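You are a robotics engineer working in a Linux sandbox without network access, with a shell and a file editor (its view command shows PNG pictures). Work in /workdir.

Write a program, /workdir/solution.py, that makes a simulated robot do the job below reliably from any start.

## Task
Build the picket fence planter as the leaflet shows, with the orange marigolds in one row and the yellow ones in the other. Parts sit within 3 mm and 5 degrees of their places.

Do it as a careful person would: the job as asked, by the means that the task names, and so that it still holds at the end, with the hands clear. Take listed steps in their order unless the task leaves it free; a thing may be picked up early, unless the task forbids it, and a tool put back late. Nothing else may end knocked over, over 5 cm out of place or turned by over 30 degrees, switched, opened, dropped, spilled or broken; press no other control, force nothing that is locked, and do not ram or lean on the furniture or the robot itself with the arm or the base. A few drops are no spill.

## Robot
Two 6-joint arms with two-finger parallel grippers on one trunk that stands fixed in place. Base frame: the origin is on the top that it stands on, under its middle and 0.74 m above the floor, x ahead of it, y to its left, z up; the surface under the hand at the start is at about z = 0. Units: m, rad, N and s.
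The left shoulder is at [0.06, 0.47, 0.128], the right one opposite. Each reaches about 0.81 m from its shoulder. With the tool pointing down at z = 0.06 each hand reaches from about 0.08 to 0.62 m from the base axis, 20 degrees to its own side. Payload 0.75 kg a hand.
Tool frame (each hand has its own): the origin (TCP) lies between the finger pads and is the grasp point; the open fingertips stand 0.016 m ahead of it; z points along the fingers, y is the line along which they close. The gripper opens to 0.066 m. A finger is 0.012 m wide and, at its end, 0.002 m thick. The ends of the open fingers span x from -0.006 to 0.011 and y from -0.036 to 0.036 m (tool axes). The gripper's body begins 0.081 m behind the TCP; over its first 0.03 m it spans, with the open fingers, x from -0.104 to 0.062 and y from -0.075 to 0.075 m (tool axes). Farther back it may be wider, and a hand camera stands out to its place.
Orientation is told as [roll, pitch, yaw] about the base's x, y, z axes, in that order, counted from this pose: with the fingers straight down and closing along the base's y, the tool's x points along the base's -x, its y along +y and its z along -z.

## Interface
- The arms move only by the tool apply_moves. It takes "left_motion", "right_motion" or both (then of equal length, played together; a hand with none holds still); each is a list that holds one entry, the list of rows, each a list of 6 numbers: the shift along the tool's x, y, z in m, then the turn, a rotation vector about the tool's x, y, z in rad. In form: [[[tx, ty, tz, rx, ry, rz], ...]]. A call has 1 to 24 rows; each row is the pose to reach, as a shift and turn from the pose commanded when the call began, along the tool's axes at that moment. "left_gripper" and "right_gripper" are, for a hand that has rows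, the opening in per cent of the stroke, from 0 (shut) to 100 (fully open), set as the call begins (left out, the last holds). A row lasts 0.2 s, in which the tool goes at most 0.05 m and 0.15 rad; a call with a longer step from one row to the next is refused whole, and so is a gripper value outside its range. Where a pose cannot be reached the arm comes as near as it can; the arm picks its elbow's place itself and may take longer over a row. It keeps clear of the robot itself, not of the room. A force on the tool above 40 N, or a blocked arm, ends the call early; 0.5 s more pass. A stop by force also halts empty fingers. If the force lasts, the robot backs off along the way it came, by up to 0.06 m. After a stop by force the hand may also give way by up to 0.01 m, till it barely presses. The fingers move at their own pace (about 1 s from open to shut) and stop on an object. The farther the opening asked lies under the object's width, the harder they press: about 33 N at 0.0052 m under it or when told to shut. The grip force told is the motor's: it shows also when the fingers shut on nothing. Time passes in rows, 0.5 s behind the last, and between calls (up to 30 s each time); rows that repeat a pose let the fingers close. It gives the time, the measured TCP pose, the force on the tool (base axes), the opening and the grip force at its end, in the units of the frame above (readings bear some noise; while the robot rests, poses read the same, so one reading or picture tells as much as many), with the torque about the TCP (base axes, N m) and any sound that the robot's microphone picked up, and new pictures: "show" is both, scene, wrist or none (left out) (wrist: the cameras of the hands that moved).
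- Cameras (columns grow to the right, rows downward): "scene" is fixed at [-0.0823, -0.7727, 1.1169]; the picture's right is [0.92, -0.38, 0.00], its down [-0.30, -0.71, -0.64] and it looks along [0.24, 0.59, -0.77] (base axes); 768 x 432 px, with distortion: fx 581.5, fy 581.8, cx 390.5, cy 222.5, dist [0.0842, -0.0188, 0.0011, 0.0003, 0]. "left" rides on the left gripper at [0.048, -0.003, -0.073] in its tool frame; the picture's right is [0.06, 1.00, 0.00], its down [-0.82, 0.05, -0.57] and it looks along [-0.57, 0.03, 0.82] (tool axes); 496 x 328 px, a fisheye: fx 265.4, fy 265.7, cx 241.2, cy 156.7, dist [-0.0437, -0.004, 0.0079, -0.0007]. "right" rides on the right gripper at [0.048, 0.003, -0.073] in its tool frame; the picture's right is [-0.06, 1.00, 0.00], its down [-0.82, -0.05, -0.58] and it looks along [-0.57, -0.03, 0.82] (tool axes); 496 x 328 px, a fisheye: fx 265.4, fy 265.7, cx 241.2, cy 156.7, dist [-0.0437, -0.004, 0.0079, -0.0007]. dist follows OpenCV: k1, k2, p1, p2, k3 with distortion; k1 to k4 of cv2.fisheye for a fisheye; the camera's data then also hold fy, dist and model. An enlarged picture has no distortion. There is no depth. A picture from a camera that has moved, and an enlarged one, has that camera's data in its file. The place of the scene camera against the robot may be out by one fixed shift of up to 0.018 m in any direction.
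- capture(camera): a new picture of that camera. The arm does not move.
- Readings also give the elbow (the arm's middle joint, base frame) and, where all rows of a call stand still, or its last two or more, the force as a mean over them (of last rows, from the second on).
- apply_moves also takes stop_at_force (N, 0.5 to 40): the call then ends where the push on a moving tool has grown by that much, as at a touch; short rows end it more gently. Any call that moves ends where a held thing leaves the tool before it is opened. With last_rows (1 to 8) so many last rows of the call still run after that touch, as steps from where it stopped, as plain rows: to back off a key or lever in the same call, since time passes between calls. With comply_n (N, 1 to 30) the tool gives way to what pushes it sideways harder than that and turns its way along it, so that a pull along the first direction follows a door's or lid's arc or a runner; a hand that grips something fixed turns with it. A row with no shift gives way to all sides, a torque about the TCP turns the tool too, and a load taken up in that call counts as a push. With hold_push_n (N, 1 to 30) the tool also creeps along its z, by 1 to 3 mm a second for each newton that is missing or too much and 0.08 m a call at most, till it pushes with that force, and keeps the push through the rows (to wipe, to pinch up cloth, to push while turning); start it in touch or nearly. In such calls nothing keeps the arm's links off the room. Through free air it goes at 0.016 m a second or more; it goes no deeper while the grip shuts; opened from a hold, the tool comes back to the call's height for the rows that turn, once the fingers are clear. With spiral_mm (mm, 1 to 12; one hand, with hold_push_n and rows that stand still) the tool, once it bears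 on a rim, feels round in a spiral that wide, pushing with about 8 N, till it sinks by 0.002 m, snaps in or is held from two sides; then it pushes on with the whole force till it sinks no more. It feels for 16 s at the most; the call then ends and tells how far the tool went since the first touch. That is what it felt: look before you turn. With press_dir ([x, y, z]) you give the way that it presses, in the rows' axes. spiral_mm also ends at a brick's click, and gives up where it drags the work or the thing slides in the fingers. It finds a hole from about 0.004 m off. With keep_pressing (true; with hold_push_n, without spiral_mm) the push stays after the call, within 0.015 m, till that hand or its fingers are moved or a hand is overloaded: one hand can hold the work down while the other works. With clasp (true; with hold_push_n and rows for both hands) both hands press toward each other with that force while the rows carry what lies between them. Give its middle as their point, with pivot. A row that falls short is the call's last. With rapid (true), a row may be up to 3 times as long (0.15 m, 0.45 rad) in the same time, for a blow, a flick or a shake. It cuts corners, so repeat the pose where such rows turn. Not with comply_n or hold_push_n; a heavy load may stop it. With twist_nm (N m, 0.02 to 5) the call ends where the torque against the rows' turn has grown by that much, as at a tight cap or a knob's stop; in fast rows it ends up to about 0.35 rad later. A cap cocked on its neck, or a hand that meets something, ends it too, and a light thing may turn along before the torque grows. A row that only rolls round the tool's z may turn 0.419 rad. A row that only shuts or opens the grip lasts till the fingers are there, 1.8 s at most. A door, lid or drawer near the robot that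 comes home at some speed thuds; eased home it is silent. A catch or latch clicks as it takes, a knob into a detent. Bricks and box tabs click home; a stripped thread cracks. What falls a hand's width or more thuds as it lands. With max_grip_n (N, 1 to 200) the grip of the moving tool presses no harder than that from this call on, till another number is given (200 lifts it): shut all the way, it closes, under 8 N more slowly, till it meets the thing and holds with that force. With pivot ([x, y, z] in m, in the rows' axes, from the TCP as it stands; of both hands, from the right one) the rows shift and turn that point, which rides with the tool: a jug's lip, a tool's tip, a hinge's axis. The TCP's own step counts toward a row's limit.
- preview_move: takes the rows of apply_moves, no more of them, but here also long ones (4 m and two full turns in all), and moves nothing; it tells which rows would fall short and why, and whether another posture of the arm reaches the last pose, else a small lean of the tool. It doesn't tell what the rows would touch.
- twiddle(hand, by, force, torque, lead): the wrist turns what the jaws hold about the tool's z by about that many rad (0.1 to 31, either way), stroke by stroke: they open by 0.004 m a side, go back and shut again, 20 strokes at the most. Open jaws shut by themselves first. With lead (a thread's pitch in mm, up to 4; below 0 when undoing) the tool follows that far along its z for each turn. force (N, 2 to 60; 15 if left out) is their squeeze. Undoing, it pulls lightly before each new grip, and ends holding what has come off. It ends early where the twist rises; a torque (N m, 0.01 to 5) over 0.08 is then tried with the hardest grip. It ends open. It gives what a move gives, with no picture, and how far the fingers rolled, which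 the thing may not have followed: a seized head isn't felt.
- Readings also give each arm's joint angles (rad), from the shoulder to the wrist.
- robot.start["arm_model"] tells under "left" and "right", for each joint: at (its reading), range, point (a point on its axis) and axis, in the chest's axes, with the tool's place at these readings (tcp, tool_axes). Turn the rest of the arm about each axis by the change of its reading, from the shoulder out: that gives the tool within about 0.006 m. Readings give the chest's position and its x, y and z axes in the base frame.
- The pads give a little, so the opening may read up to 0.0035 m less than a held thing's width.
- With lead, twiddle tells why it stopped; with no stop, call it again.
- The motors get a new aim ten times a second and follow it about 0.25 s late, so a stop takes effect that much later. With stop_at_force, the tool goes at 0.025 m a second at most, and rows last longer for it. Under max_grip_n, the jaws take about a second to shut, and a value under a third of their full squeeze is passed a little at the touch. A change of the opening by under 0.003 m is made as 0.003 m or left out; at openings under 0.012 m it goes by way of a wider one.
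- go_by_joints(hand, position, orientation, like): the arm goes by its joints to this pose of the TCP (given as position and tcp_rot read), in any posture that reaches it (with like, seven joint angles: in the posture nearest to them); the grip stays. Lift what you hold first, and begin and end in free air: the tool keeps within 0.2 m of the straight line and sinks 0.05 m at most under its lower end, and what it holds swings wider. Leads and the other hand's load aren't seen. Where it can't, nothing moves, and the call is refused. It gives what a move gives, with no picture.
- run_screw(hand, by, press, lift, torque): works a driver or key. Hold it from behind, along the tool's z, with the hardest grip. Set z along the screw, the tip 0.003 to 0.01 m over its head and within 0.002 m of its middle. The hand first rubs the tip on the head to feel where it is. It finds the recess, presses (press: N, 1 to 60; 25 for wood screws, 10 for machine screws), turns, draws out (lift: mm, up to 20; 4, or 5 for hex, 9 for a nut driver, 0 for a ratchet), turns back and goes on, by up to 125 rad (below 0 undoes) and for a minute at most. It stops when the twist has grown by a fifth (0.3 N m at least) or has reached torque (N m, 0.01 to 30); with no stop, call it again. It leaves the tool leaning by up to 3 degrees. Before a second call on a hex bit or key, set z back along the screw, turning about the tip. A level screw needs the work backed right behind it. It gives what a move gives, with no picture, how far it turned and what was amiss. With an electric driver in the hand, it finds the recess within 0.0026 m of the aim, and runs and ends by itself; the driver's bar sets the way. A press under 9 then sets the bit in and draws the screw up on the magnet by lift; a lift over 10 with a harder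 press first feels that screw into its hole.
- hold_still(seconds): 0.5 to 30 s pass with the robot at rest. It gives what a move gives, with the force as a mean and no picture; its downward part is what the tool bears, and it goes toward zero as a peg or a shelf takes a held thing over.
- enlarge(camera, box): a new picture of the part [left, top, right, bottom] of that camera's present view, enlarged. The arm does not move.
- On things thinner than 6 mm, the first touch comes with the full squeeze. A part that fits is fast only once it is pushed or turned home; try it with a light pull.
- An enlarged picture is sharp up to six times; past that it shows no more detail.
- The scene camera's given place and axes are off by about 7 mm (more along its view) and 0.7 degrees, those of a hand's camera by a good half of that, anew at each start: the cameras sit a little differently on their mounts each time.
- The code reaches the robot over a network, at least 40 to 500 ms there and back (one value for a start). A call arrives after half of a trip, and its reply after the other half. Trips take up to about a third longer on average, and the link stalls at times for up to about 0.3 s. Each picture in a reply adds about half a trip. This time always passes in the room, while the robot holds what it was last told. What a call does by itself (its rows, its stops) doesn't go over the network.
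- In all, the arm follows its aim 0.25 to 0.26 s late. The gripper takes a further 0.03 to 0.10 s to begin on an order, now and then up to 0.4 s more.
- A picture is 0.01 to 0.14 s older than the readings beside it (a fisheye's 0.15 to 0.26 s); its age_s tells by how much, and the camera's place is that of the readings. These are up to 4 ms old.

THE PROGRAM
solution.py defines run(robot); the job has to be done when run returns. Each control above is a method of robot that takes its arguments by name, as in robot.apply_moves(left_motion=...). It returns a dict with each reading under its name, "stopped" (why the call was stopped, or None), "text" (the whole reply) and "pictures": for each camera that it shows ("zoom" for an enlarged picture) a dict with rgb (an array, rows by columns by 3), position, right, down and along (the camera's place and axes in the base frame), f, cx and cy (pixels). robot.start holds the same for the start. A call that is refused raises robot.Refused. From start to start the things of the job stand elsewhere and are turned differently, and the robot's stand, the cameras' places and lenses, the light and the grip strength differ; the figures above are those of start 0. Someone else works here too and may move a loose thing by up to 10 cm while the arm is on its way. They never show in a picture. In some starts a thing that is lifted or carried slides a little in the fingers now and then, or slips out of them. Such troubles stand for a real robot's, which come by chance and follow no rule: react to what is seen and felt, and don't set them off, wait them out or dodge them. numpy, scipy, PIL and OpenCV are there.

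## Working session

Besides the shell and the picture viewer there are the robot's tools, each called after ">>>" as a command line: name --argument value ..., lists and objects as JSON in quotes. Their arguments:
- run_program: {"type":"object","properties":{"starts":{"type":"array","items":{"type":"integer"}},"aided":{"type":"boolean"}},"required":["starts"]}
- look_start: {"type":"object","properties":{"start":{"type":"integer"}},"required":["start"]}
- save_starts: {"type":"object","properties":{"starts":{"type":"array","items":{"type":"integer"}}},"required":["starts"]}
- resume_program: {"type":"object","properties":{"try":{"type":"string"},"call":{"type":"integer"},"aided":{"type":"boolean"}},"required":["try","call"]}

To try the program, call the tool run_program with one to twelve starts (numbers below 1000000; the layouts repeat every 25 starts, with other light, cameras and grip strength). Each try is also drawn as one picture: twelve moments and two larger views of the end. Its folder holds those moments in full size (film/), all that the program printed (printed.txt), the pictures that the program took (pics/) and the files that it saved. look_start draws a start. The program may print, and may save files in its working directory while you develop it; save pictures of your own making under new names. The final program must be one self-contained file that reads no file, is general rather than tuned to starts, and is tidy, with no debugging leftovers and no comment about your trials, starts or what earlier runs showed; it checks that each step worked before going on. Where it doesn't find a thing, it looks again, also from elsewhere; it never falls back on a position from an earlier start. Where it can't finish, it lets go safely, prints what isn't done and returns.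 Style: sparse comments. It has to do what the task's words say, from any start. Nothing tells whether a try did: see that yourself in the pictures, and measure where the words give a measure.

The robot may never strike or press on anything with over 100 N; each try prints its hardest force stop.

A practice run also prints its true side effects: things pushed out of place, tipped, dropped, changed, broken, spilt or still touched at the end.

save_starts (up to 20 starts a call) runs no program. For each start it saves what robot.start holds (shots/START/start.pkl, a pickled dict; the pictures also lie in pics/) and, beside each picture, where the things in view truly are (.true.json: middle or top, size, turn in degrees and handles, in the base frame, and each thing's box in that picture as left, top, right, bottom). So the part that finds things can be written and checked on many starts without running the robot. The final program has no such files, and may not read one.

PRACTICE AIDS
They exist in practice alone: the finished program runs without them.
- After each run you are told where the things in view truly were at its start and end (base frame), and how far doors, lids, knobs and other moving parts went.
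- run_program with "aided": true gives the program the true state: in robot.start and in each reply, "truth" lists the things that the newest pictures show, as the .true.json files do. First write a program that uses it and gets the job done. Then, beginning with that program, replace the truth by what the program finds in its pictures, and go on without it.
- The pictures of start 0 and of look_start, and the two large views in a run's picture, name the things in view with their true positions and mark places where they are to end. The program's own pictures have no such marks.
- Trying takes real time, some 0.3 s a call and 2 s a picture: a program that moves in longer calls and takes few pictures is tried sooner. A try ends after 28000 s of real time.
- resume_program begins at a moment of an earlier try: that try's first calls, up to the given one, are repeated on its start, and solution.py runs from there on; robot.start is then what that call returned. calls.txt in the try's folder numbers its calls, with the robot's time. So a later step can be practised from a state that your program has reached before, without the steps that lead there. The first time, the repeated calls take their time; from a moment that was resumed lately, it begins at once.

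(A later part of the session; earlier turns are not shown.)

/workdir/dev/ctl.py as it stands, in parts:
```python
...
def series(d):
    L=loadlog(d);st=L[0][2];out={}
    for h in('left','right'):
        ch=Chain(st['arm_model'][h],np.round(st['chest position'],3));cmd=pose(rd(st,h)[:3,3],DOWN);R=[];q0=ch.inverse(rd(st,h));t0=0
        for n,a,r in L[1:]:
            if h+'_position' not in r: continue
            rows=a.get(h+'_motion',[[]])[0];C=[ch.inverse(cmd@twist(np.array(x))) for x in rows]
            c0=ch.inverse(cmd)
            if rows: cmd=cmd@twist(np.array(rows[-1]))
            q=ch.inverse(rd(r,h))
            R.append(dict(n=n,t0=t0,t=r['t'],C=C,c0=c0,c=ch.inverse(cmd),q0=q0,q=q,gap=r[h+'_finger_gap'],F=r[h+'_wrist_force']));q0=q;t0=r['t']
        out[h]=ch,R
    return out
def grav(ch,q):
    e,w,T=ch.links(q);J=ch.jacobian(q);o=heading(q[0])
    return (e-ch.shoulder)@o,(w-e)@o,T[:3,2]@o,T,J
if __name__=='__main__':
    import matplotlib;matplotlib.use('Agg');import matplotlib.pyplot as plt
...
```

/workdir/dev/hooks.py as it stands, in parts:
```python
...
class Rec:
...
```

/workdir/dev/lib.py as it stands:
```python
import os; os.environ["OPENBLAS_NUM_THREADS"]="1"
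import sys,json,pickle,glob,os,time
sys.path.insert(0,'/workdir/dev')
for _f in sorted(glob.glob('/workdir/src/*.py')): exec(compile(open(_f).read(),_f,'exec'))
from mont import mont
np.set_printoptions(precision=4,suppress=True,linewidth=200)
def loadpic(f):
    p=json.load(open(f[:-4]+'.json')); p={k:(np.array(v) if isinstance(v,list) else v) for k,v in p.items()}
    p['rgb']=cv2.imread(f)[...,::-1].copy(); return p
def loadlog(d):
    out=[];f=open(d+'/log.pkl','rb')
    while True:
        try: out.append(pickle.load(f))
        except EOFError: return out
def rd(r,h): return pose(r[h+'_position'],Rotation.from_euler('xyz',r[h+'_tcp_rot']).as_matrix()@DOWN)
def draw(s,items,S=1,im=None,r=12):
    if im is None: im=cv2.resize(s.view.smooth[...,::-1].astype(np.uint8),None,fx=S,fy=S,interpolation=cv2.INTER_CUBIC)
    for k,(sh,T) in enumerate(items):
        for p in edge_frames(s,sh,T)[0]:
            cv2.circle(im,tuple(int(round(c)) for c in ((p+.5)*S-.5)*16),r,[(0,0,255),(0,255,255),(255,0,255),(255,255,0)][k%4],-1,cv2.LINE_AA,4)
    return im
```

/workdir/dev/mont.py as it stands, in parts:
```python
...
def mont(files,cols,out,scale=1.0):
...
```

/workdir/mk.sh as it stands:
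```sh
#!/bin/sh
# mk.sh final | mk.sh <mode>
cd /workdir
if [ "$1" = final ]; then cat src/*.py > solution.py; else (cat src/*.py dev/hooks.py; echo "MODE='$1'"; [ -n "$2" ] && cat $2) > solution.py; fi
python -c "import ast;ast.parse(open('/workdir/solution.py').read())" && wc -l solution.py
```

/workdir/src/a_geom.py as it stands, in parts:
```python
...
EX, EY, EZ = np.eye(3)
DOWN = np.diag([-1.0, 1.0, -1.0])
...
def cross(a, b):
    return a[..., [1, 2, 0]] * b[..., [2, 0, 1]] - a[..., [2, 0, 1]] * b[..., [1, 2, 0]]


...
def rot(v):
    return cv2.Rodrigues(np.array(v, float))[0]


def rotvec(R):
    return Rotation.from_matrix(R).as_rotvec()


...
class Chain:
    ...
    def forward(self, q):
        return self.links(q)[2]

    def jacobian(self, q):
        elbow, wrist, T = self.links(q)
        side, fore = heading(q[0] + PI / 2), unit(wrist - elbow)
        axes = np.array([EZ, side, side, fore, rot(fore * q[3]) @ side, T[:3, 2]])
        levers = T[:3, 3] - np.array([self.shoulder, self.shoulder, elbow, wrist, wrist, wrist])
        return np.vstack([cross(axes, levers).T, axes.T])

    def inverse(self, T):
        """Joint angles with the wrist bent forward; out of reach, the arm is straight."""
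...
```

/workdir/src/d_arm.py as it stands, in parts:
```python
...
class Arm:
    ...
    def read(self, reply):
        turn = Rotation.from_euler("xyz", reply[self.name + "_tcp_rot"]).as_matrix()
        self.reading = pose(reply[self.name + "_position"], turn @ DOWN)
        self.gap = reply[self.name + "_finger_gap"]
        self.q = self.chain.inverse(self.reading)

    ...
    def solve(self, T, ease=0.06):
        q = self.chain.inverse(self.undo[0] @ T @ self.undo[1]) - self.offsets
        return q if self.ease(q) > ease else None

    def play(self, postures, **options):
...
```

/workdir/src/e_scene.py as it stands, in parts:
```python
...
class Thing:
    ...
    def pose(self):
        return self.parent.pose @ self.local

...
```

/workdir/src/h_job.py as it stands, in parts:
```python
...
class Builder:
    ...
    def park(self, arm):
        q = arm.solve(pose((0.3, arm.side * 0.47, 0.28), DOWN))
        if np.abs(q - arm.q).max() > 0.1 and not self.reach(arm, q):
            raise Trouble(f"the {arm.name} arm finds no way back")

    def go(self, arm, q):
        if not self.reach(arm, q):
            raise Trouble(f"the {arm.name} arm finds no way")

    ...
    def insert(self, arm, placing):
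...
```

View /workdir/pics/m.png

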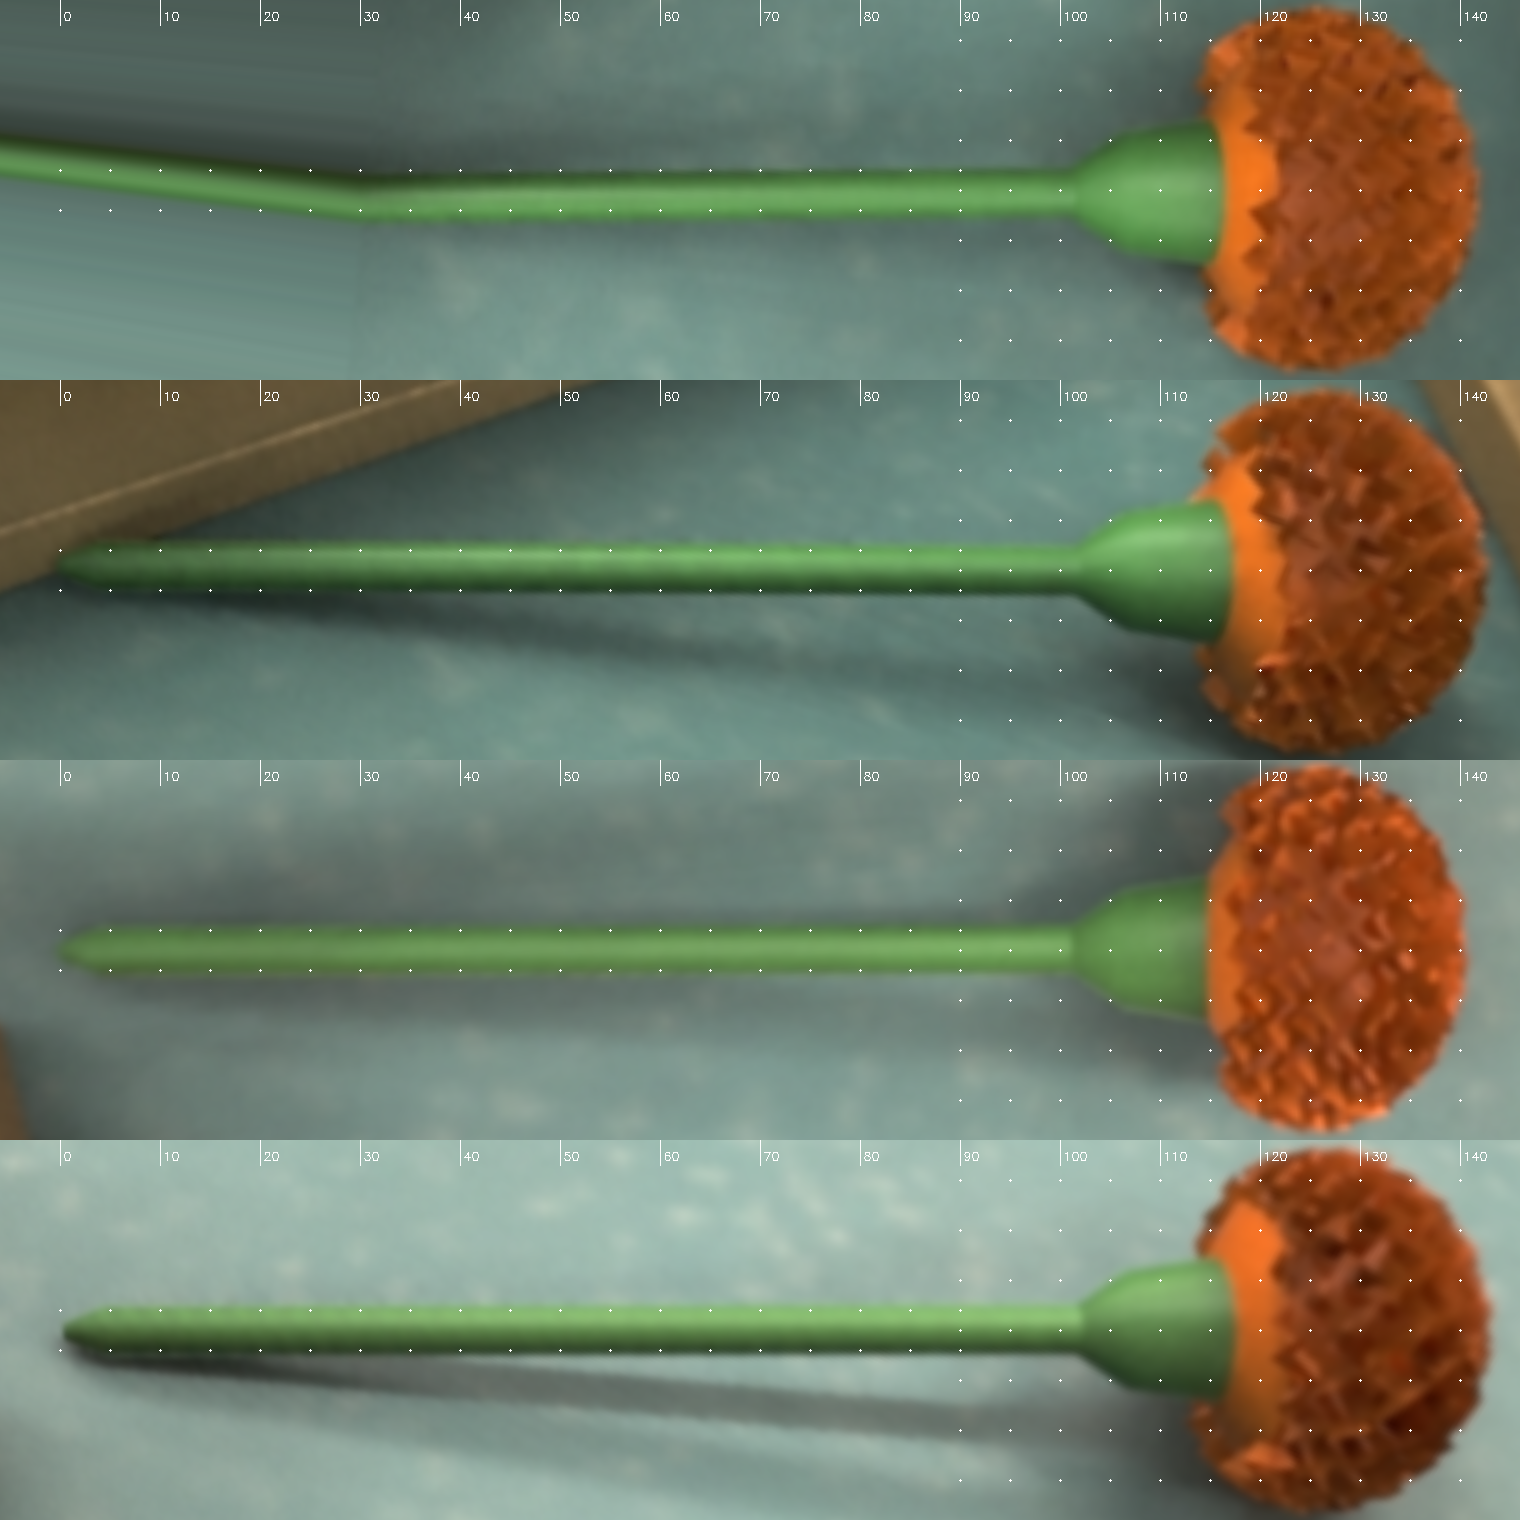

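```bash
cd /workdir && python - <<'E'
s=open('dev/ctl.py').read()
s=s[:s.index("if __name__")]+'''def scat(x,y,c,title,xr=None,yr=None,W=400,H=280):
    im=np.full((H,W,3),255,np.uint8);xr=xr or (min(x),max(x));yr=yr or (min(y),max(y))
    px=lambda a,b:(int(10+(np.clip(a,*xr)-xr[0])/(xr[1]-xr[0])*(W-20)),int(H-10-(np.clip(b,*yr)-yr[0])/(yr[1]-yr[0])*(H-20)))
    for g in range(int(np.ceil(yr[0]/10))*10,int(yr[1])+1,10): cv2.line(im,px(xr[0],g),px(xr[1],g),(210,)*3);cv2.putText(im,str(g),px(xr[0]*.8+.2*xr[1],g),0,.35,(0,0,0))
    cv2.line(im,px(0,yr[0]),px(0,yr[1]),(210,)*3)
    c=np.array(c,float);col=cv2.applyColorMap(((c-c.min())/(np.ptp(c)+1e-9)*255).astype(np.uint8)[None],cv2.COLORMAP_JET)[0]
    for a,b,k in zip(x,y,col): cv2.circle(im,px(a,b),2,k.tolist(),-1)
    cv2.putText(im,title+' c %.2f..%.2f'%(c.min(),c.max()),(110,14),0,.45,(0,0,0));return im
if __name__=='__main__':
    S=series(sys.argv[1]);ims=[]
    for i,h in enumerate(S):
        ch,R=S[h];R=[r for r in R if r['C']]
        for j in range(6):
            x=np.array([(r['q']-r['q0'])[j] if len(r['C'])<6 else (r['C'][-1]-r['C'][-3])[j] for r in R])*1e3;y=np.array([(r['c']-r['q'])[j] for r in R])*1e3
            g=[grav(ch,r['q']) for r in R]
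            c=[(u[0]*1.5+u[1]+.1*u[2]) if j==1 else (u[1]+.1*u[2]) if j==2 else cross(u[3][:3,2],EZ)@u[4][3:,j] for u,r in zip(g,R)]
            ims.append(scat(x,y,c,h+str(j),(-25,25),(-40,40) if j==1 else (-25,25)))
    mont(ims,3,'/workdir/pics/m.png')
'''
open('dev/ctl.py','w').write(s)
E
rm pics/m.png; python dev/ctl.py runs/012_start2
```

```text
(no output)
```

View /workdir/pics/m.png

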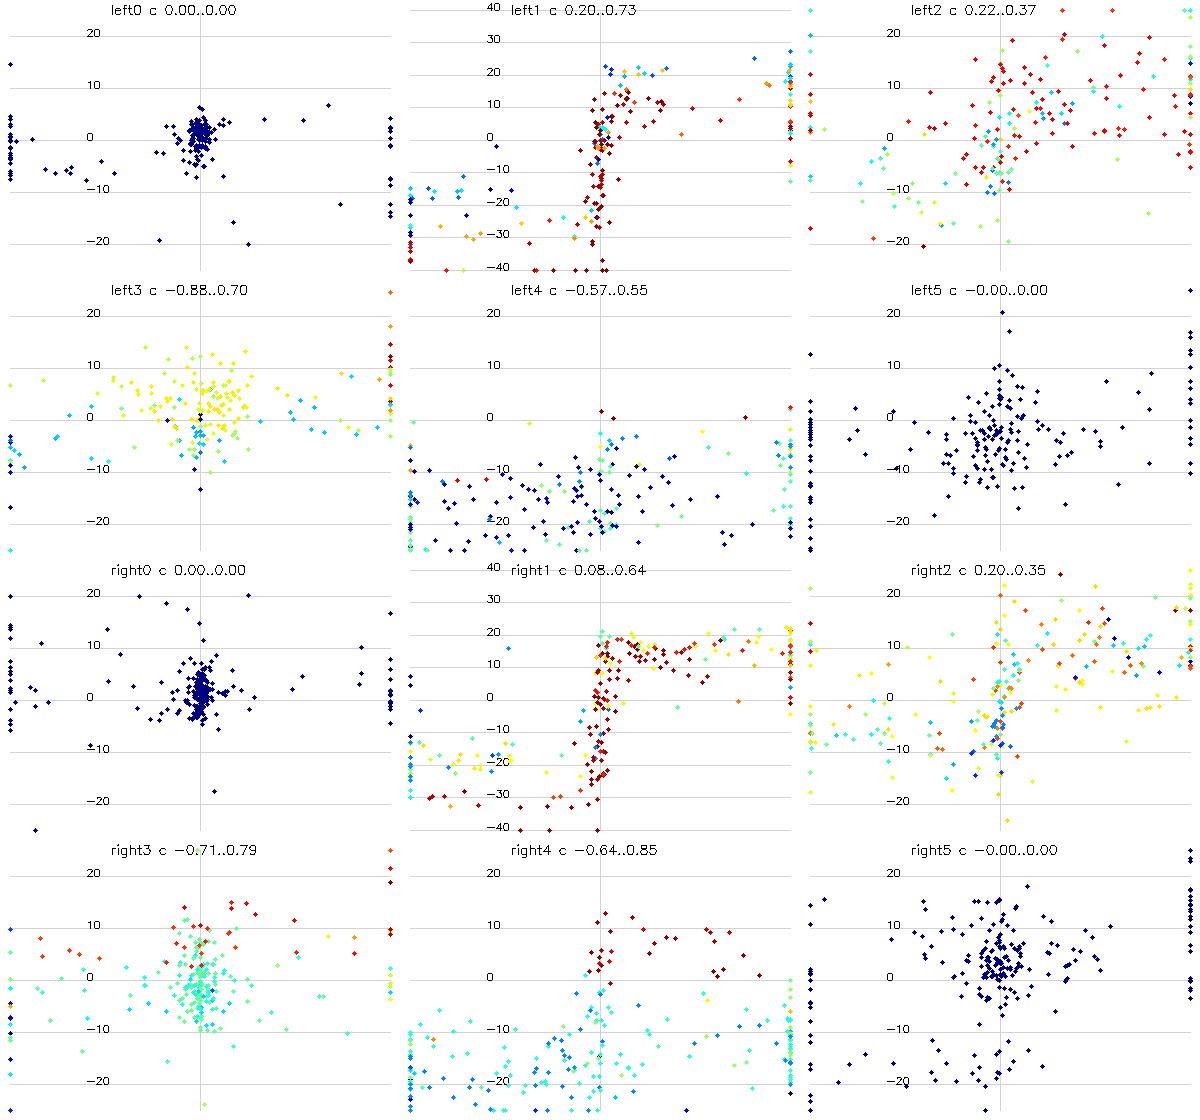

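```bash
cd /workdir && cat > /tmp/a.py <<'E'
import sys;sys.path.insert(0,'/workdir/dev')
from ctl import *
np.set_printoptions(precision=1,suppress=True,linewidth=200,formatter={'float':lambda x:'%6.1f'%x})
ch,R=series('runs/012_start2')['right']
for r in R:
    if 694<r['t']<735: print('%.1f'%r['t'],len(r['C']),'dc',(r['c']-r['c0'])*1e3,'c-q',(r['c']-r['q'])*1e3)
E
python /tmp/a.py
```

```text
695.2 0 dc [   0.0    0.0    0.0    0.0    0.0    0.0] c-q [   1.1    0.4   14.1    0.8  -24.1    0.7]
696.8 1 dc [   3.2  -15.9   16.9   -8.0  -16.2   10.7] c-q [   1.3  -16.2   17.5    2.5  -23.9    5.2]
698.1 2 dc [   1.6   -8.4   28.0   -3.0  -29.9   10.4] c-q [   3.4  -24.3    6.5   -1.3  -14.7    5.9]
699.7 1 dc [   0.9    4.7    8.4   -2.0   -9.7   -0.4] c-q [   3.4  -18.7    7.1   -2.5  -17.7    2.7]
700.7 1 dc [  -0.0    3.2   -5.8   -0.8    0.4   -1.5] c-q [   2.3  -16.0    1.9   -2.7  -11.3    2.8]
701.7 1 dc [  -0.6   -2.5    0.4   -0.6    4.1    0.7] c-q [   1.8  -17.7   -0.6   -4.2   -5.8    5.7]
702.8 1 dc [   0.0    3.0   -4.6   -1.5    3.1    1.9] c-q [   2.0  -14.3   -5.5   -5.7   -2.8    7.7]
703.8 1 dc [   0.1    1.5   -2.2   -1.3    3.0    1.4] c-q [   1.2  -12.6   -7.3    0.4   -4.9    6.5]
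704.8 1 dc [  -0.8    0.7   -1.3    4.6   -0.8   -0.7] c-q [   0.2  -10.7  -10.9    1.8   -2.7    1.9]
705.8 1 dc [  -0.6    5.7   -3.4   -0.2    2.9   -3.0] c-q [  -0.7   -6.0   -6.4    1.9  -12.3   -1.7]
706.8 1 dc [  -0.8   -4.0    7.5    1.0   -6.7   -2.4] c-q [  -1.6   -8.6   -1.4    2.6  -12.2    3.5]
707.9 1 dc [  -0.7    6.3   -2.7    0.7    0.0    3.8] c-q [  -2.0   -2.7   -4.1    2.9   -9.6    1.0]
708.9 1 dc [  -0.4    6.0   11.8   -0.0   -9.6   -2.2] c-q [  -2.8    2.6    5.2    2.0  -14.5   -3.5]
709.9 1 dc [  -0.9    5.0   10.0   -0.8  -10.8   -1.6] c-q [  -3.4    6.3    9.7    0.7  -20.4   -5.2]
711.0 1 dc [  -0.4    2.6   10.9   -1.1  -12.8   -0.5] c-q [  -3.3    6.6   17.2   -0.5  -26.4   -3.9]
712.0 1 dc [  -0.1    1.6   11.3   -1.2  -12.9    1.5] c-q [  -2.6    8.5   14.6   -1.0  -24.8   -3.3]
713.0 1 dc [   0.5    4.3    9.3   -0.8  -11.0    0.8] c-q [  -0.8   12.0    6.7   -3.6  -19.1    6.5]
714.0 1 dc [   1.4    6.8   13.2   -3.4  -18.6    7.7] c-q [   0.5   13.4    7.4   -4.8  -20.6    6.7]
715.3 2 dc [   0.7    6.9   14.2   -1.6  -20.0    4.5] c-q [   0.2   11.6    5.3   -2.9  -17.6    2.5]
716.3 1 dc [  -0.3    5.5   12.9   -0.1  -18.3   -0.0] c-q [   0.1   11.9    8.6   -2.2  -21.2    0.9]
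717.3 1 dc [   0.4    6.1   14.6   -1.1  -20.7    2.0] c-q [  -0.1   12.1   10.6   -1.4  -22.6   -1.3]
718.6 2 dc [  -0.2    6.6   14.5   -0.4  -20.6    0.4] c-q [   0.5    9.0   12.0   -3.0  -20.7    1.1]
719.7 1 dc [   0.9    5.4   13.8   -2.6  -18.8    4.5] c-q [   1.3   12.8    7.1   -5.4  -18.9    7.4]
720.7 1 dc [   0.3    5.3    4.3   -2.0   -9.8    4.5] c-q [   1.3   13.5    7.6   -7.1  -20.2   11.6]
721.8 1 dc [   0.1   -4.7   -4.0   -1.2    1.3    3.4] c-q [  -0.2    8.9    2.3   -1.0  -14.9    1.8]
722.8 1 dc [   0.3   -8.4    1.4   -1.5   -1.8    1.7] c-q [  -0.8    0.8    2.2   -1.0  -11.6    3.6]
724.0 1 dc [   0.0    0.0    0.0    0.0    0.0    0.0] c-q [  -1.3    0.2    2.6    3.6  -11.8    1.6]
725.5 3 dc [   4.6  -31.3   -1.6   -5.1   16.7    1.3] c-q [   2.0  -30.7    0.5   -2.5  -10.6    4.4]
726.7 2 dc [   3.0  -22.0   -6.2    0.6   22.9    0.3] c-q [   1.6  -30.2   -5.4    0.8   -8.7    2.4]
727.9 2 dc [   1.4  -21.4   -5.8    3.5   23.4   -2.2] c-q [   3.2  -29.6   -9.2    1.2  -10.9    2.6]
729.1 2 dc [   3.8  -20.7   -7.9    0.5   21.8    0.1] c-q [   2.6  -29.8   -9.6    2.1  -12.3    5.1]
730.4 2 dc [   1.6  -18.7   -7.9    2.0   21.7    1.0] c-q [   0.8  -32.6   -9.3    4.6   -8.9    6.1]
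734.5 16 dc [-1077.4 -809.0  481.5  117.4  611.6 -406.0] c-q [  13.6  -19.9   22.1   -7.8  -12.4   14.3]
```

```bash
cd /workdir && cat > /tmp/a.py <<'E'
import sys;sys.path.insert(0,'/workdir/dev')
from ctl import *
np.set_printoptions(precision=1,suppress=True,linewidth=200,formatter={'float':lambda x:'%7.1f'%x})
ch,R=series('runs/012_start2')['right']
L=[r for n,a,r in loadlog('runs/012_start2')[1:] if 'right_position' in r]
def e(q): T=ch.forward(q);return np.r_[T[:3,3],Rotation.from_matrix(T[:3,:3]@DOWN).as_euler('xyz')]*1e3
for r,l in zip(R,L):
    if 699<r['t']<724.5: print('%.1f'%r['t'],e(r['c']),e(r['q']),np.array(l['right_joint angles'])[[0,1,3,4,5,6]]*1e3)
E
python /tmp/a.py; sed -n 405,408p runs/012_start2/calls.txt | cut -c1-400
```

```text
699.7 [  339.2     5.1   142.3    -1.9  -307.5   756.6] [  339.7     2.9   133.5   -10.0  -279.0   756.0] [ 1072.0   515.0  1171.0  -101.0  1197.0   340.0]
700.7 [  339.9     6.1   142.6    -2.5  -309.9   758.2] [  339.9     4.3   133.8    -9.0  -285.0   759.0] [ 1072.0   515.0  1171.0  -101.0  1189.0   339.0]
701.7 [  339.9     5.1   143.6    -3.6  -308.2   756.9] [  339.6     4.0   133.3    -9.0  -284.0   761.0] [ 1072.0   515.0  1173.0  -101.0  1189.0   337.0]
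702.8 [  340.3     5.4   143.5    -5.0  -307.3   755.3] [  339.6     3.9   133.4    -9.0  -284.0   761.0] [ 1072.0   513.0  1175.0  -101.0  1189.0   337.0]
703.8 [  340.5     5.2   143.3    -6.5  -305.6   754.4] [  340.0     2.7   133.5   -17.0  -282.0   762.0] [ 1073.0   513.0  1175.0  -110.0  1192.0   339.0]
704.8 [  340.4     5.8   143.3    -1.7  -305.5   752.4] [  339.4     3.1   133.5   -12.0  -283.0   757.0] [ 1073.0   513.0  1173.0  -106.0  1192.0   344.0]
705.8 [  340.8     5.9   141.3    -4.5  -300.7   755.3] [  339.1     2.6   135.1   -14.0  -278.0   756.0] [ 1073.0   513.0  1168.0  -105.0  1203.0   344.0]
706.8 [  340.8     5.4   141.1    -3.1  -303.3   756.9] [  339.3     3.3   135.3   -14.0  -283.0   764.0] [ 1073.0   513.0  1168.0  -105.0  1199.0   337.0]
707.9 [  341.3     5.8   138.6    -2.4  -299.6   752.3] [  339.6     3.7   135.2   -11.0  -285.0   757.0] [ 1073.0   513.0  1169.0  -105.0  1194.0   342.0]
708.9 [  341.1     5.1   131.6    -5.7  -291.7   755.9] [  339.4     4.2   134.1    -9.0  -286.0   755.0] [ 1073.0   513.0  1173.0  -103.0  1189.0   344.0]
709.9 [  341.4     4.6   125.9    -8.1  -287.8   758.4] [  339.3     3.9   131.7    -9.0  -284.0   755.0] [ 1073.0   513.0  1182.0  -103.0  1182.0   344.0]
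711.0 [  341.7     4.4   121.4    -9.5  -287.4   760.4] [  339.7     4.3   129.6    -9.0  -285.0   757.0] [ 1073.0   517.0  1182.0  -103.0  1178.0   344.0]
712.0 [  341.7     4.1   117.2   -10.0  -287.7   760.5] [  339.9     3.7   125.7    -9.0  -286.0   757.0] [ 1072.0   517.0  1196.0  -103.0  1162.0   344.0]
713.0 [  341.4     4.0   112.2   -11.2  -285.3   761.9] [  339.7     2.8   120.1   -10.0  -284.0   766.0] [ 1070.0   517.0  1213.0  -103.0  1147.0   335.0]
714.0 [  341.3     4.4   105.0   -12.4  -285.0   758.8] [  340.0     2.9   113.8   -10.0  -284.0   761.0] [ 1070.0   522.0  1227.0  -105.0  1127.0   344.0]
715.3 [  341.0     4.6    97.4   -12.5  -284.3   757.7] [  340.0     3.2   104.6   -11.0  -283.0   757.0] [ 1072.0   531.0  1241.0  -108.0  1105.0   349.0]
716.3 [  341.0     4.6    90.8   -12.2  -284.0   759.3] [  340.2     3.4    99.2   -11.0  -283.0   757.0] [ 1072.0   536.0  1251.0  -108.0  1091.0   353.0]
717.3 [  340.7     4.6    83.5   -12.2  -283.9   760.3] [  340.2     3.7    92.6   -11.0  -284.0   756.0] [ 1072.0   543.0  1264.0  -110.0  1072.0   356.0]
718.6 [  340.5     4.4    76.0   -12.0  -283.3   762.0] [  340.4     4.1    83.9   -10.0  -283.0   759.0] [ 1072.0   553.0  1276.0  -110.0  1051.0   354.0]
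719.7 [  340.1     4.1    69.3   -12.7  -283.4   761.5] [  339.6     3.2    77.7   -10.0  -283.0   763.0] [ 1072.0   553.0  1295.0  -112.0  1028.0   354.0]
720.7 [  340.3     4.4    65.5   -13.0  -284.0   759.3] [  339.6     3.6    74.3   -10.0  -283.0   764.0] [ 1072.0   559.0  1300.0  -112.0  1021.0   354.0]
721.8 [  341.0     5.4    69.4   -10.8  -291.5   755.8] [  340.1     3.9    74.3   -12.0  -288.0   756.0] [ 1073.0   559.0  1300.0  -119.0  1018.0   367.0]
722.8 [  341.3     5.7    73.7    -8.7  -300.3   754.4] [  340.1     4.6    74.2   -12.0  -292.0   758.0] [ 1073.0   559.0  1300.0  -119.0  1012.0   367.0]
724.0 [  341.3     5.7    73.7    -8.7  -300.3   754.4] [  340.6     4.4    74.1   -16.0  -293.0   759.0] [ 1073.0   559.0  1302.0  -122.0  1011.0   367.0]
405 703.8 s apply_moves
406 704.8 s apply_moves
407 705.8 s apply_moves
408 706.8 s apply_moves
```

```bash
cd /workdir && cat > /tmp/a.py <<'E'
import sys;sys.path.insert(0,'/workdir/dev')
from ctl import *
np.set_printoptions(precision=1,suppress=True,linewidth=200,formatter={'float':lambda x:'%6.2f'%x})
ch,R=series('runs/012_start2')['right']
L=[r for n,a,r in loadlog('runs/012_start2')[1:] if 'right_position' in r]
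X=[];Y=[];tt=[]
for r,l in zip(R,L):
    tau=-ch.jacobian(r['q']).T@np.r_[l['right_wrist_force'],l['right_moment']]
    if 0<len(r['C'])<4: X.append((r['c']-r['q'])*1e3);Y.append(tau);tt.append(r['t'])
X=np.array(X);Y=np.array(Y);ims=[]
for j in range(6):
    print(j,np.corrcoef(X[:,j],Y[:,j])[0,1],np.polyfit(X[:,j]/1e3,Y[:,j],1),Y[:,j].std())
    ims.append(scat(Y[:,j],X[:,j],tt,'j%d tau %.2f..%.2f'%(j,Y[:,j].min(),Y[:,j].max())))
mont(ims,3,'/workdir/pics/m.png')
E
python /tmp/a.py
```

```text
0 0.0845631093990587 [ 11.81  -0.07] 0.48462940616947037
1 0.6982304926775761 [ 62.72   0.16] 1.5878256654338765
2 0.6073038095320101 [113.46  -0.02] 1.6767656662242518
3 0.11517183014252233 [  5.00   0.01] 0.24495284206518542
4 -0.18905070506902497 [-18.54  -0.18] 0.93980468141059
5 0.09819163291784054 [  0.30  -0.00] 0.027909579718652683
```

View /workdir/pics/m.png

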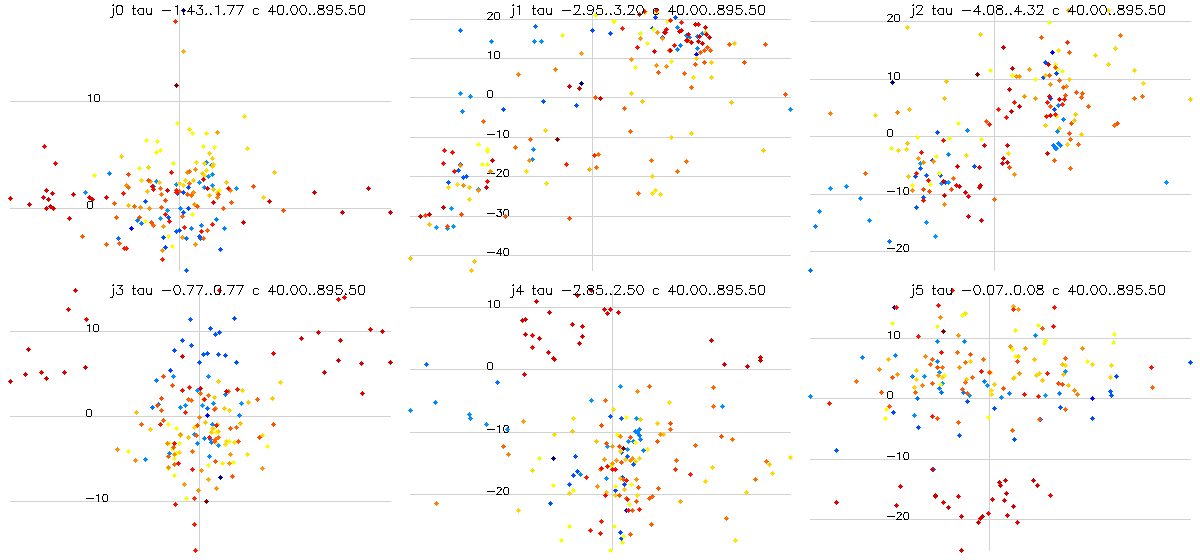

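```bash
cd /workdir && cat > dev/x1.py <<'E'
def run(robot):
    b=Builder(Rec(robot));sc=b.scene
    for a in sc.arms: b.park(a)
    a=sc.arms[1];q=a.solve(pose((.34,-.05,.24),rot(EZ*.75)@rot(EY*-.3)@DOWN));b.go(a,q);q=a.chain.inverse(a.command);E=np.eye(6)
    for k in range(12): a.play([q])
    for k in range(12): a.play([q+E[5]*1e-4*(k%2)])
    for j in (5,0,3):
        for k in range(25): q=q+E[j]*1e-3;a.play([q])
    for k in range(12): a.play([q+.03,q+.03,q,q,q])
E
./mk.sh full dev/x1.py
```

```text
1614 solution.py
```

>>> run_program --starts '[2]'

```text
start 2: the program ran to its end; ended at 135 s after 114 calls; force stops 0; side effects: none; picture: runs/013_start2/film.png
truly, at the start (base frame, m): planter base middle [0.398, -0.065, 0.035], turned 131.0 degrees; stem block middle [0.09, -0.106, 0.018], turned -166.0 degrees; long fence panel middle [0.322, 0.26, 0.043], turned -90.0 degrees; long fence panel middle [0.378, 0.26, 0.043], turned -90.0 degrees; short fence panel middle [0.34, -0.324, 0.043], turned -89.0 degrees; short fence panel middle [0.396, -0.323, 0.043], turned -89.0 degrees; plastic marigold middle [0.145, 0.214, 0.011], turned -11.0 degrees; plastic marigold middle [0.191, 0.013, 0.01], turned -22.0 degrees; plastic marigold middle [0.478, 0.218, 0.011], turned -71.0 degrees; plastic marigold middle [0.274, -0.145, 0.01], turned 154.0 degrees; plastic marigold middle [0.471, -0.433, 0.011], turned -78.0 degrees; plastic marigold middle [0.527, -0.133, 0.01], turned 152.0 degrees; flower stand middle [0.295, 0.115, 0.02], turned 0.0 degrees; flower stand middle [0.295, -0.215, 0.02], turned 0.0 degrees; long panel holder middle [0.35, 0.26, 0.01], turned -90.0 degrees; short panel holder middle [0.368, -0.324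, 0.01], turned -89.0 degrees
truly, at the end (base frame, m): planter base middle [0.398, -0.065, 0.035], turned 131.0 degrees; stem block middle [0.09, -0.106, 0.018], turned -166.0 degrees; long fence panel middle [0.322, 0.26, 0.043], turned -90.0 degrees; long fence panel middle [0.378, 0.26, 0.043], turned -90.0 degrees; short fence panel middle [0.34, -0.324, 0.043], turned -89.0 degrees; short fence panel middle [0.396, -0.323, 0.043], turned -89.0 degrees; plastic marigold middle [0.145, 0.214, 0.011], turned -11.0 degrees; plastic marigold middle [0.191, 0.013, 0.01], turned -22.0 degrees; plastic marigold middle [0.478, 0.218, 0.011], turned -71.0 degrees; plastic marigold middle [0.274, -0.145, 0.01], turned 154.0 degrees; plastic marigold middle [0.471, -0.433, 0.011], turned -78.0 degrees; plastic marigold middle [0.527, -0.133, 0.01], turned 152.0 degrees; flower stand middle [0.295, 0.115, 0.02], turned 0.0 degrees; flower stand middle [0.295, -0.215, 0.02], turned 0.0 degrees; leaflet middle [0.64, -0.007, 0.133], turned -92.0 degrees; long panel holder middle [0.35, 0.26, 0.01], turned -90.0 degrees
```

```bash
cd /workdir && cat > /tmp/a.py <<'E'
import sys;sys.path.insert(0,'/workdir/dev')
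from ctl import *
ch,R=series(sorted(glob.glob('runs/*'))[-1])['right'];R=R[-111:]
Q=np.array([r['q'] for r in R])*1e3
for nm,a,b in (('zero',0,12),('tiny',12,24),('j5',24,49),('j0',49,74),('j3',74,99),('rep',99,111)):
    print(nm)
    for j in range(6): print(j,' '.join('%.0f'%x for x in Q[a:b,j]-Q[a,j]))
E
python /tmp/a.py
```

```text
zero
0 0 0 0 0 -1 -0 -0 0 0 0 0 1
1 0 1 2 2 3 3 3 4 4 5 4 3
2 0 -2 -3 -5 -6 -5 -6 -8 -8 -9 -9 -7
3 0 -0 0 0 2 2 2 2 2 2 2 1
4 0 1 1 2 2 -1 -1 0 0 1 1 -2
5 0 0 -2 -2 -3 -2 -2 -2 -2 -2 -2 -1
tiny
0 0 0 -0 0 -0 -0 -1 -0 -0 0 0 0
1 0 0 1 -1 0 2 1 0 0 1 0 1
2 0 -0 -1 6 6 5 6 8 9 11 13 13
3 0 -0 1 0 1 2 2 2 2 1 1 0
4 0 -0 1 -4 -4 -2 -3 -4 -5 -3 -4 -5
5 0 0 -1 -0 -1 -1 -1 -1 -1 -0 0 0
j5
0 0 0 -0 -0 -1 -1 -1 -1 -1 -1 -2 -2 -2 -2 -2 -2 -1 -1 -1 -1 -1 -1 -1 -1 -1
1 0 0 -0 -1 -0 -1 -0 -1 -0 -0 -0 0 -0 0 0 0 -1 -0 -0 -0 0 0 0 -0 0
2 0 0 1 2 2 2 2 2 0 1 0 -0 -0 -1 -1 -1 -0 -1 -1 -2 -2 -2 -2 -1 -2
3 0 0 0 0 0 0 0 1 -0 -0 2 2 2 2 2 2 1 1 1 1 1 1 0 2 2
4 0 0 -0 -1 -1 -1 -1 -1 -0 -1 -1 -0 -0 0 0 0 -1 -1 -1 -1 -0 -0 -0 -1 -1
5 0 0 -0 -0 -1 -1 -1 3 7 7 6 6 6 6 6 6 12 12 12 12 12 12 20 21 21
j0
0 0 0 3 3 3 4 5 7 9 10 10 11 13 15 17 18 17 17 17 17 19 20 22 22 25
1 0 0 0 -0 -0 -0 -0 0 0 0 0 0 1 -2 -2 -1 -1 1 0 0 0 -1 -1 -1 -0
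2 0 0 -0 1 1 1 1 1 1 1 2 2 1 6 5 4 5 3 3 4 4 6 5 4 4
3 0 0 1 1 1 -1 -1 -1 -3 -3 -3 -3 -5 -6 -7 -7 -2 -1 -1 -1 -1 -2 -1 -1 -2
4 0 0 -0 -1 -1 -1 -1 -1 -0 -0 -1 -1 -0 -4 -4 -3 -8 -5 -6 -6 -6 -8 -8 -7 -7
5 0 0 4 3 3 4 7 3 4 4 4 3 5 7 8 9 2 1 2 2 2 2 4 4 7
j3
0 0 0 0 0 0 0 0 0 0 0 1 1 1 3 2 2 2 2 2 2 2 2 2 2 2
1 0 -0 0 0 0 0 0 1 0 0 0 1 1 -1 1 1 0 0 0 0 -0 -1 -0 -0 0
2 0 -0 -1 -1 -2 -2 -2 -3 -2 -2 -2 -3 -3 -1 -4 -2 -1 -1 -1 -0 1 2 1 -2 -3
3 0 -0 -0 -0 -0 3 3 3 3 3 3 3 3 4 17 16 16 16 16 16 16 16 17 18 18
4 0 0 1 1 2 5 5 6 5 5 5 6 5 4 7 4 3 4 3 3 2 2 3 8 8
5 0 0 0 0 0 1 1 1 1 1 1 1 1 2 -4 -4 -4 -4 -3 -3 -4 -3 -3 -2 -2
rep
0 0 -0 2 2 -4 -1 -3 -2 -9 -9 -9 -2
1 0 -2 -1 2 -0 -0 -6 -13 -14 -15 -13 -15
2 0 -4 -5 -9 -7 10 31 40 34 26 24 21
3 0 4 -1 -1 6 2 -1 5 3 5 5 1
4 0 2 -2 8 5 -0 -10 -14 -9 -8 -10 -12
5 0 -1 0 -1 -6 -3 -4 -2 -9 -9 -9 -3
```

```bash
cd /workdir && cat > /tmp/a.py <<'E'
import sys;sys.path.insert(0,'/workdir/dev')
from ctl import *
np.set_printoptions(precision=1,suppress=True,linewidth=200,formatter={'float':lambda x:'%6.1f'%x})
d='runs/013_start2'
ch,R=series(d)['right']
L=[(a,r) for n,a,r in loadlog(d)[1:] if 'right_position' in r]
def e(r): T=ch.forward(r['q']);C=ch.forward(r['c']);return np.r_[T[:3,3]-C[:3,3],rotvec(T[:3,:3]@C[:3,:3].T)]*1e3
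for k,(r,(a,l)) in enumerate(zip(R,L)):
    if (k<28 and k%2==0) or k>100: print(k,'%.1f'%r['t'],e(r),np.array(l['right_wrist_force']),np.array(l['right_joint angles'])*1e3)
print(np.array(L[-1][0]['right_motion'][0])*1e3)
E
python /tmp/a.py
```

```text
0 3.0 [   0.2   -0.1   -0.4  -12.0    5.0    2.0] [   5.0    6.1    4.4] [ 922.0  410.0    0.0  883.0   -2.0 1861.0  918.0]
2 9.9 [  -1.1   -1.7    2.4  -12.8    7.8   -3.4] [  -6.4   -8.9   -4.8] [1012.0  321.0    0.0 1096.0  -79.0 1435.0  264.0]
4 11.9 [  -1.0   -1.2    2.8  -12.2    7.1   -3.4] [  -5.5   -7.7   -4.2] [1012.0  321.0    0.0 1094.0  -79.0 1435.0  264.0]
6 14.0 [  -0.8   -0.8    3.1  -11.5    6.3   -1.4] [  -4.5   -6.7   -3.0] [1012.0  323.0    0.0 1093.0  -79.0 1435.0  264.0]
8 16.1 [  -0.6   -0.3    3.2   -8.7    6.2   -0.8] [  -3.6   -6.3   -2.1] [1012.0  323.0    0.0 1091.0  -79.0 1433.0  264.0]
10 18.2 [  -0.5   -0.0    3.3   -8.7    6.2   -0.8] [  -3.7   -5.8   -1.9] [1014.0  323.0    0.0 1091.0  -79.0 1433.0  264.0]
12 20.3 [  -0.5    0.2    3.3   -8.7    6.2   -0.8] [  -2.2   -5.3   -2.0] [1014.0  325.0    0.0 1089.0  -79.0 1433.0  264.0]
14 22.3 [  -0.5    0.2    3.5   -7.4    4.7   -1.8] [  -3.1   -3.2   -0.7] [1014.0  325.0    0.0 1089.0  -77.0 1433.0  264.0]
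16 24.4 [  -0.5    0.4    3.4   -7.4    4.7   -1.7] [  -0.1   -0.2    2.1] [1014.0  325.0    0.0 1089.0  -77.0 1433.0  264.0]
18 26.5 [  -0.8    0.4    2.0   -8.1    5.4   -0.7] [   2.6    4.7    4.0] [1014.0  325.0    0.0 1091.0  -77.0 1431.0  264.0]
20 28.6 [  -0.7    0.2    1.0  -10.8    8.3   -0.7] [   3.4    5.7    3.9] [1014.0  325.0    0.0 1096.0  -77.0 1429.0  264.0]
22 30.6 [  -0.9    0.1    0.5  -10.8    8.3   -0.7] [   1.9    2.7    2.4] [1014.0  325.0    0.0 1096.0  -77.0 1429.0  264.0]
24 32.6 [  -1.1   -0.4   -0.9  -14.9   10.0   -1.3] [   3.3    5.9    4.1] [1012.0  325.0    0.0 1101.0  -77.0 1428.0  264.0]
26 34.7 [  -1.2   -0.4   -1.2  -14.9   10.0   -1.3] [   3.5    4.1    3.6] [1014.0  325.0    0.0 1103.0  -77.0 1428.0  264.0]
101 112.4 [  -0.6   -0.9   -1.2  -18.2    3.8   -2.0] [  -0.6   -1.2   -0.4] [1040.0  325.0    0.0 1105.0  -59.0 1426.0  290.0]
102 114.2 [  -2.6    2.6  -11.1  -34.5   21.4   -2.8] [   0.3    1.9   -1.0] [1044.0  346.0    0.0 1100.0  -52.0 1433.0  297.0]
103 116.0 [  -3.2    2.9   -9.0  -29.6   23.2   -1.4] [  -3.0   -3.1   -3.6] [1044.0  346.0    0.0 1093.0  -49.0 1436.0  295.0]
104 117.9 [  -2.7    3.8   -8.6  -27.7   16.8   -1.3] [  -1.2   -1.2   -2.0] [1045.0  346.0    0.0 1093.0  -54.0 1431.0  297.0]
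105 119.8 [  -3.1    2.9   -9.4  -36.6   20.8   -0.4] [  -1.7   -2.6   -4.2] [1045.0  346.0    0.0 1093.0  -54.0 1438.0  295.0]
106 121.6 [  -2.1    2.2   -8.9  -31.0   24.7   -0.4] [  -2.5   -2.5   -4.2] [1042.0  346.0    0.0 1093.0  -49.0 1436.0  291.0]
107 123.4 [  -3.3    1.3  -14.3  -42.1   26.7   -0.4] [  -1.3    0.1   -3.8] [1044.0  346.0    0.0 1108.0  -52.0 1433.0  293.0]
108 125.3 [  -2.9   -1.5  -18.3  -49.0   27.1   -1.7] [   0.0    0.5   -3.3] [1040.0  340.0    0.0 1127.0  -54.0 1424.0  291.0]
109 127.1 [  -5.1   -1.8  -18.0  -44.0   31.7   -1.8] [   0.5    1.4   -3.8] [1042.0  333.0    0.0 1141.0  -49.0 1417.0  295.0]
110 129.1 [  -1.8   -4.0  -15.3  -44.1   27.5   -2.6] [  -1.1   -0.4   -4.1] [1035.0  332.0    0.0 1133.0  -51.0 1424.0  288.0]
111 131.0 [  -1.7   -2.8  -12.2  -35.8   25.7   -2.3] [  -1.6   -3.3   -4.5] [1035.0  332.0    0.0 1126.0  -49.0 1424.0  288.0]
112 132.8 [  -1.1   -2.1  -12.3  -34.5   24.2   -2.3] [  -1.9   -3.0   -4.2] [1035.0  332.0    0.0 1124.0  -49.0 1422.0  288.0]
113 134.6 [  -3.1   -0.2  -10.4  -29.7   19.0   -1.3] [   1.8    3.5    0.0] [1042.0  332.0    0.0 1119.0  -52.0 1422.0  293.0]
[[  20.9   17.0   22.7   -9.5   96.0    3.3]
 [  20.9   17.0   22.7   -9.5   96.0    3.3]
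 [   0.0    0.0    0.0    0.0    0.0    0.0]
 [   0.0    0.0    0.0    0.0    0.0    0.0]
 [   0.0    0.0    0.0    0.0    0.0    0.0]]
```

```bash
cd /workdir && cat > /tmp/a.py <<'E'
import sys;sys.path.insert(0,'/workdir/dev')
from ctl import *
d='runs/013_start2'
ch,R=series(d)['right']
L=[r for n,a,r in loadlog(d)[1:] if 'right_position' in r]
t=np.array([r['t'] for r in R])[2:]
tau=np.array([-ch.jacobian(r['q']).T@np.r_[l['right_wrist_force'],l['right_moment']] for r,l in zip(R,L)])[2:]
e=np.array([r['q']-r['c'] for r in R])[2:]*1e3
e2=np.array([np.array(l['right_joint angles'])[[0,1,3,4,5,6]]-r['c'] for r,l in zip(R,L)])[2:]*1e3
kp=np.array([43,265,227,78,37,10.4]);ims=[]
for j in range(6):
    ims.append(scat(np.r_[t,t,t],np.r_[e[:,j],e2[:,j],tau[:,j]/kp[j]*1e3],np.repeat([0,.4,1],len(t)),'j%d'%j,W=640,H=260))
mont(ims,2,'/workdir/pics/m.png')
print(loadlog(d)[0][2]['arm_model']['right']['range'])
E
python /tmp/a.py
```

```text
[[-3.05433, 3.05433], [-1.81514, 1.22173], [0.0, 0.0], [0.03491, 3.10669], [-3.05433, 3.05433], [-1.8326, 2.19911], [-3.05433, 3.05433]]
```

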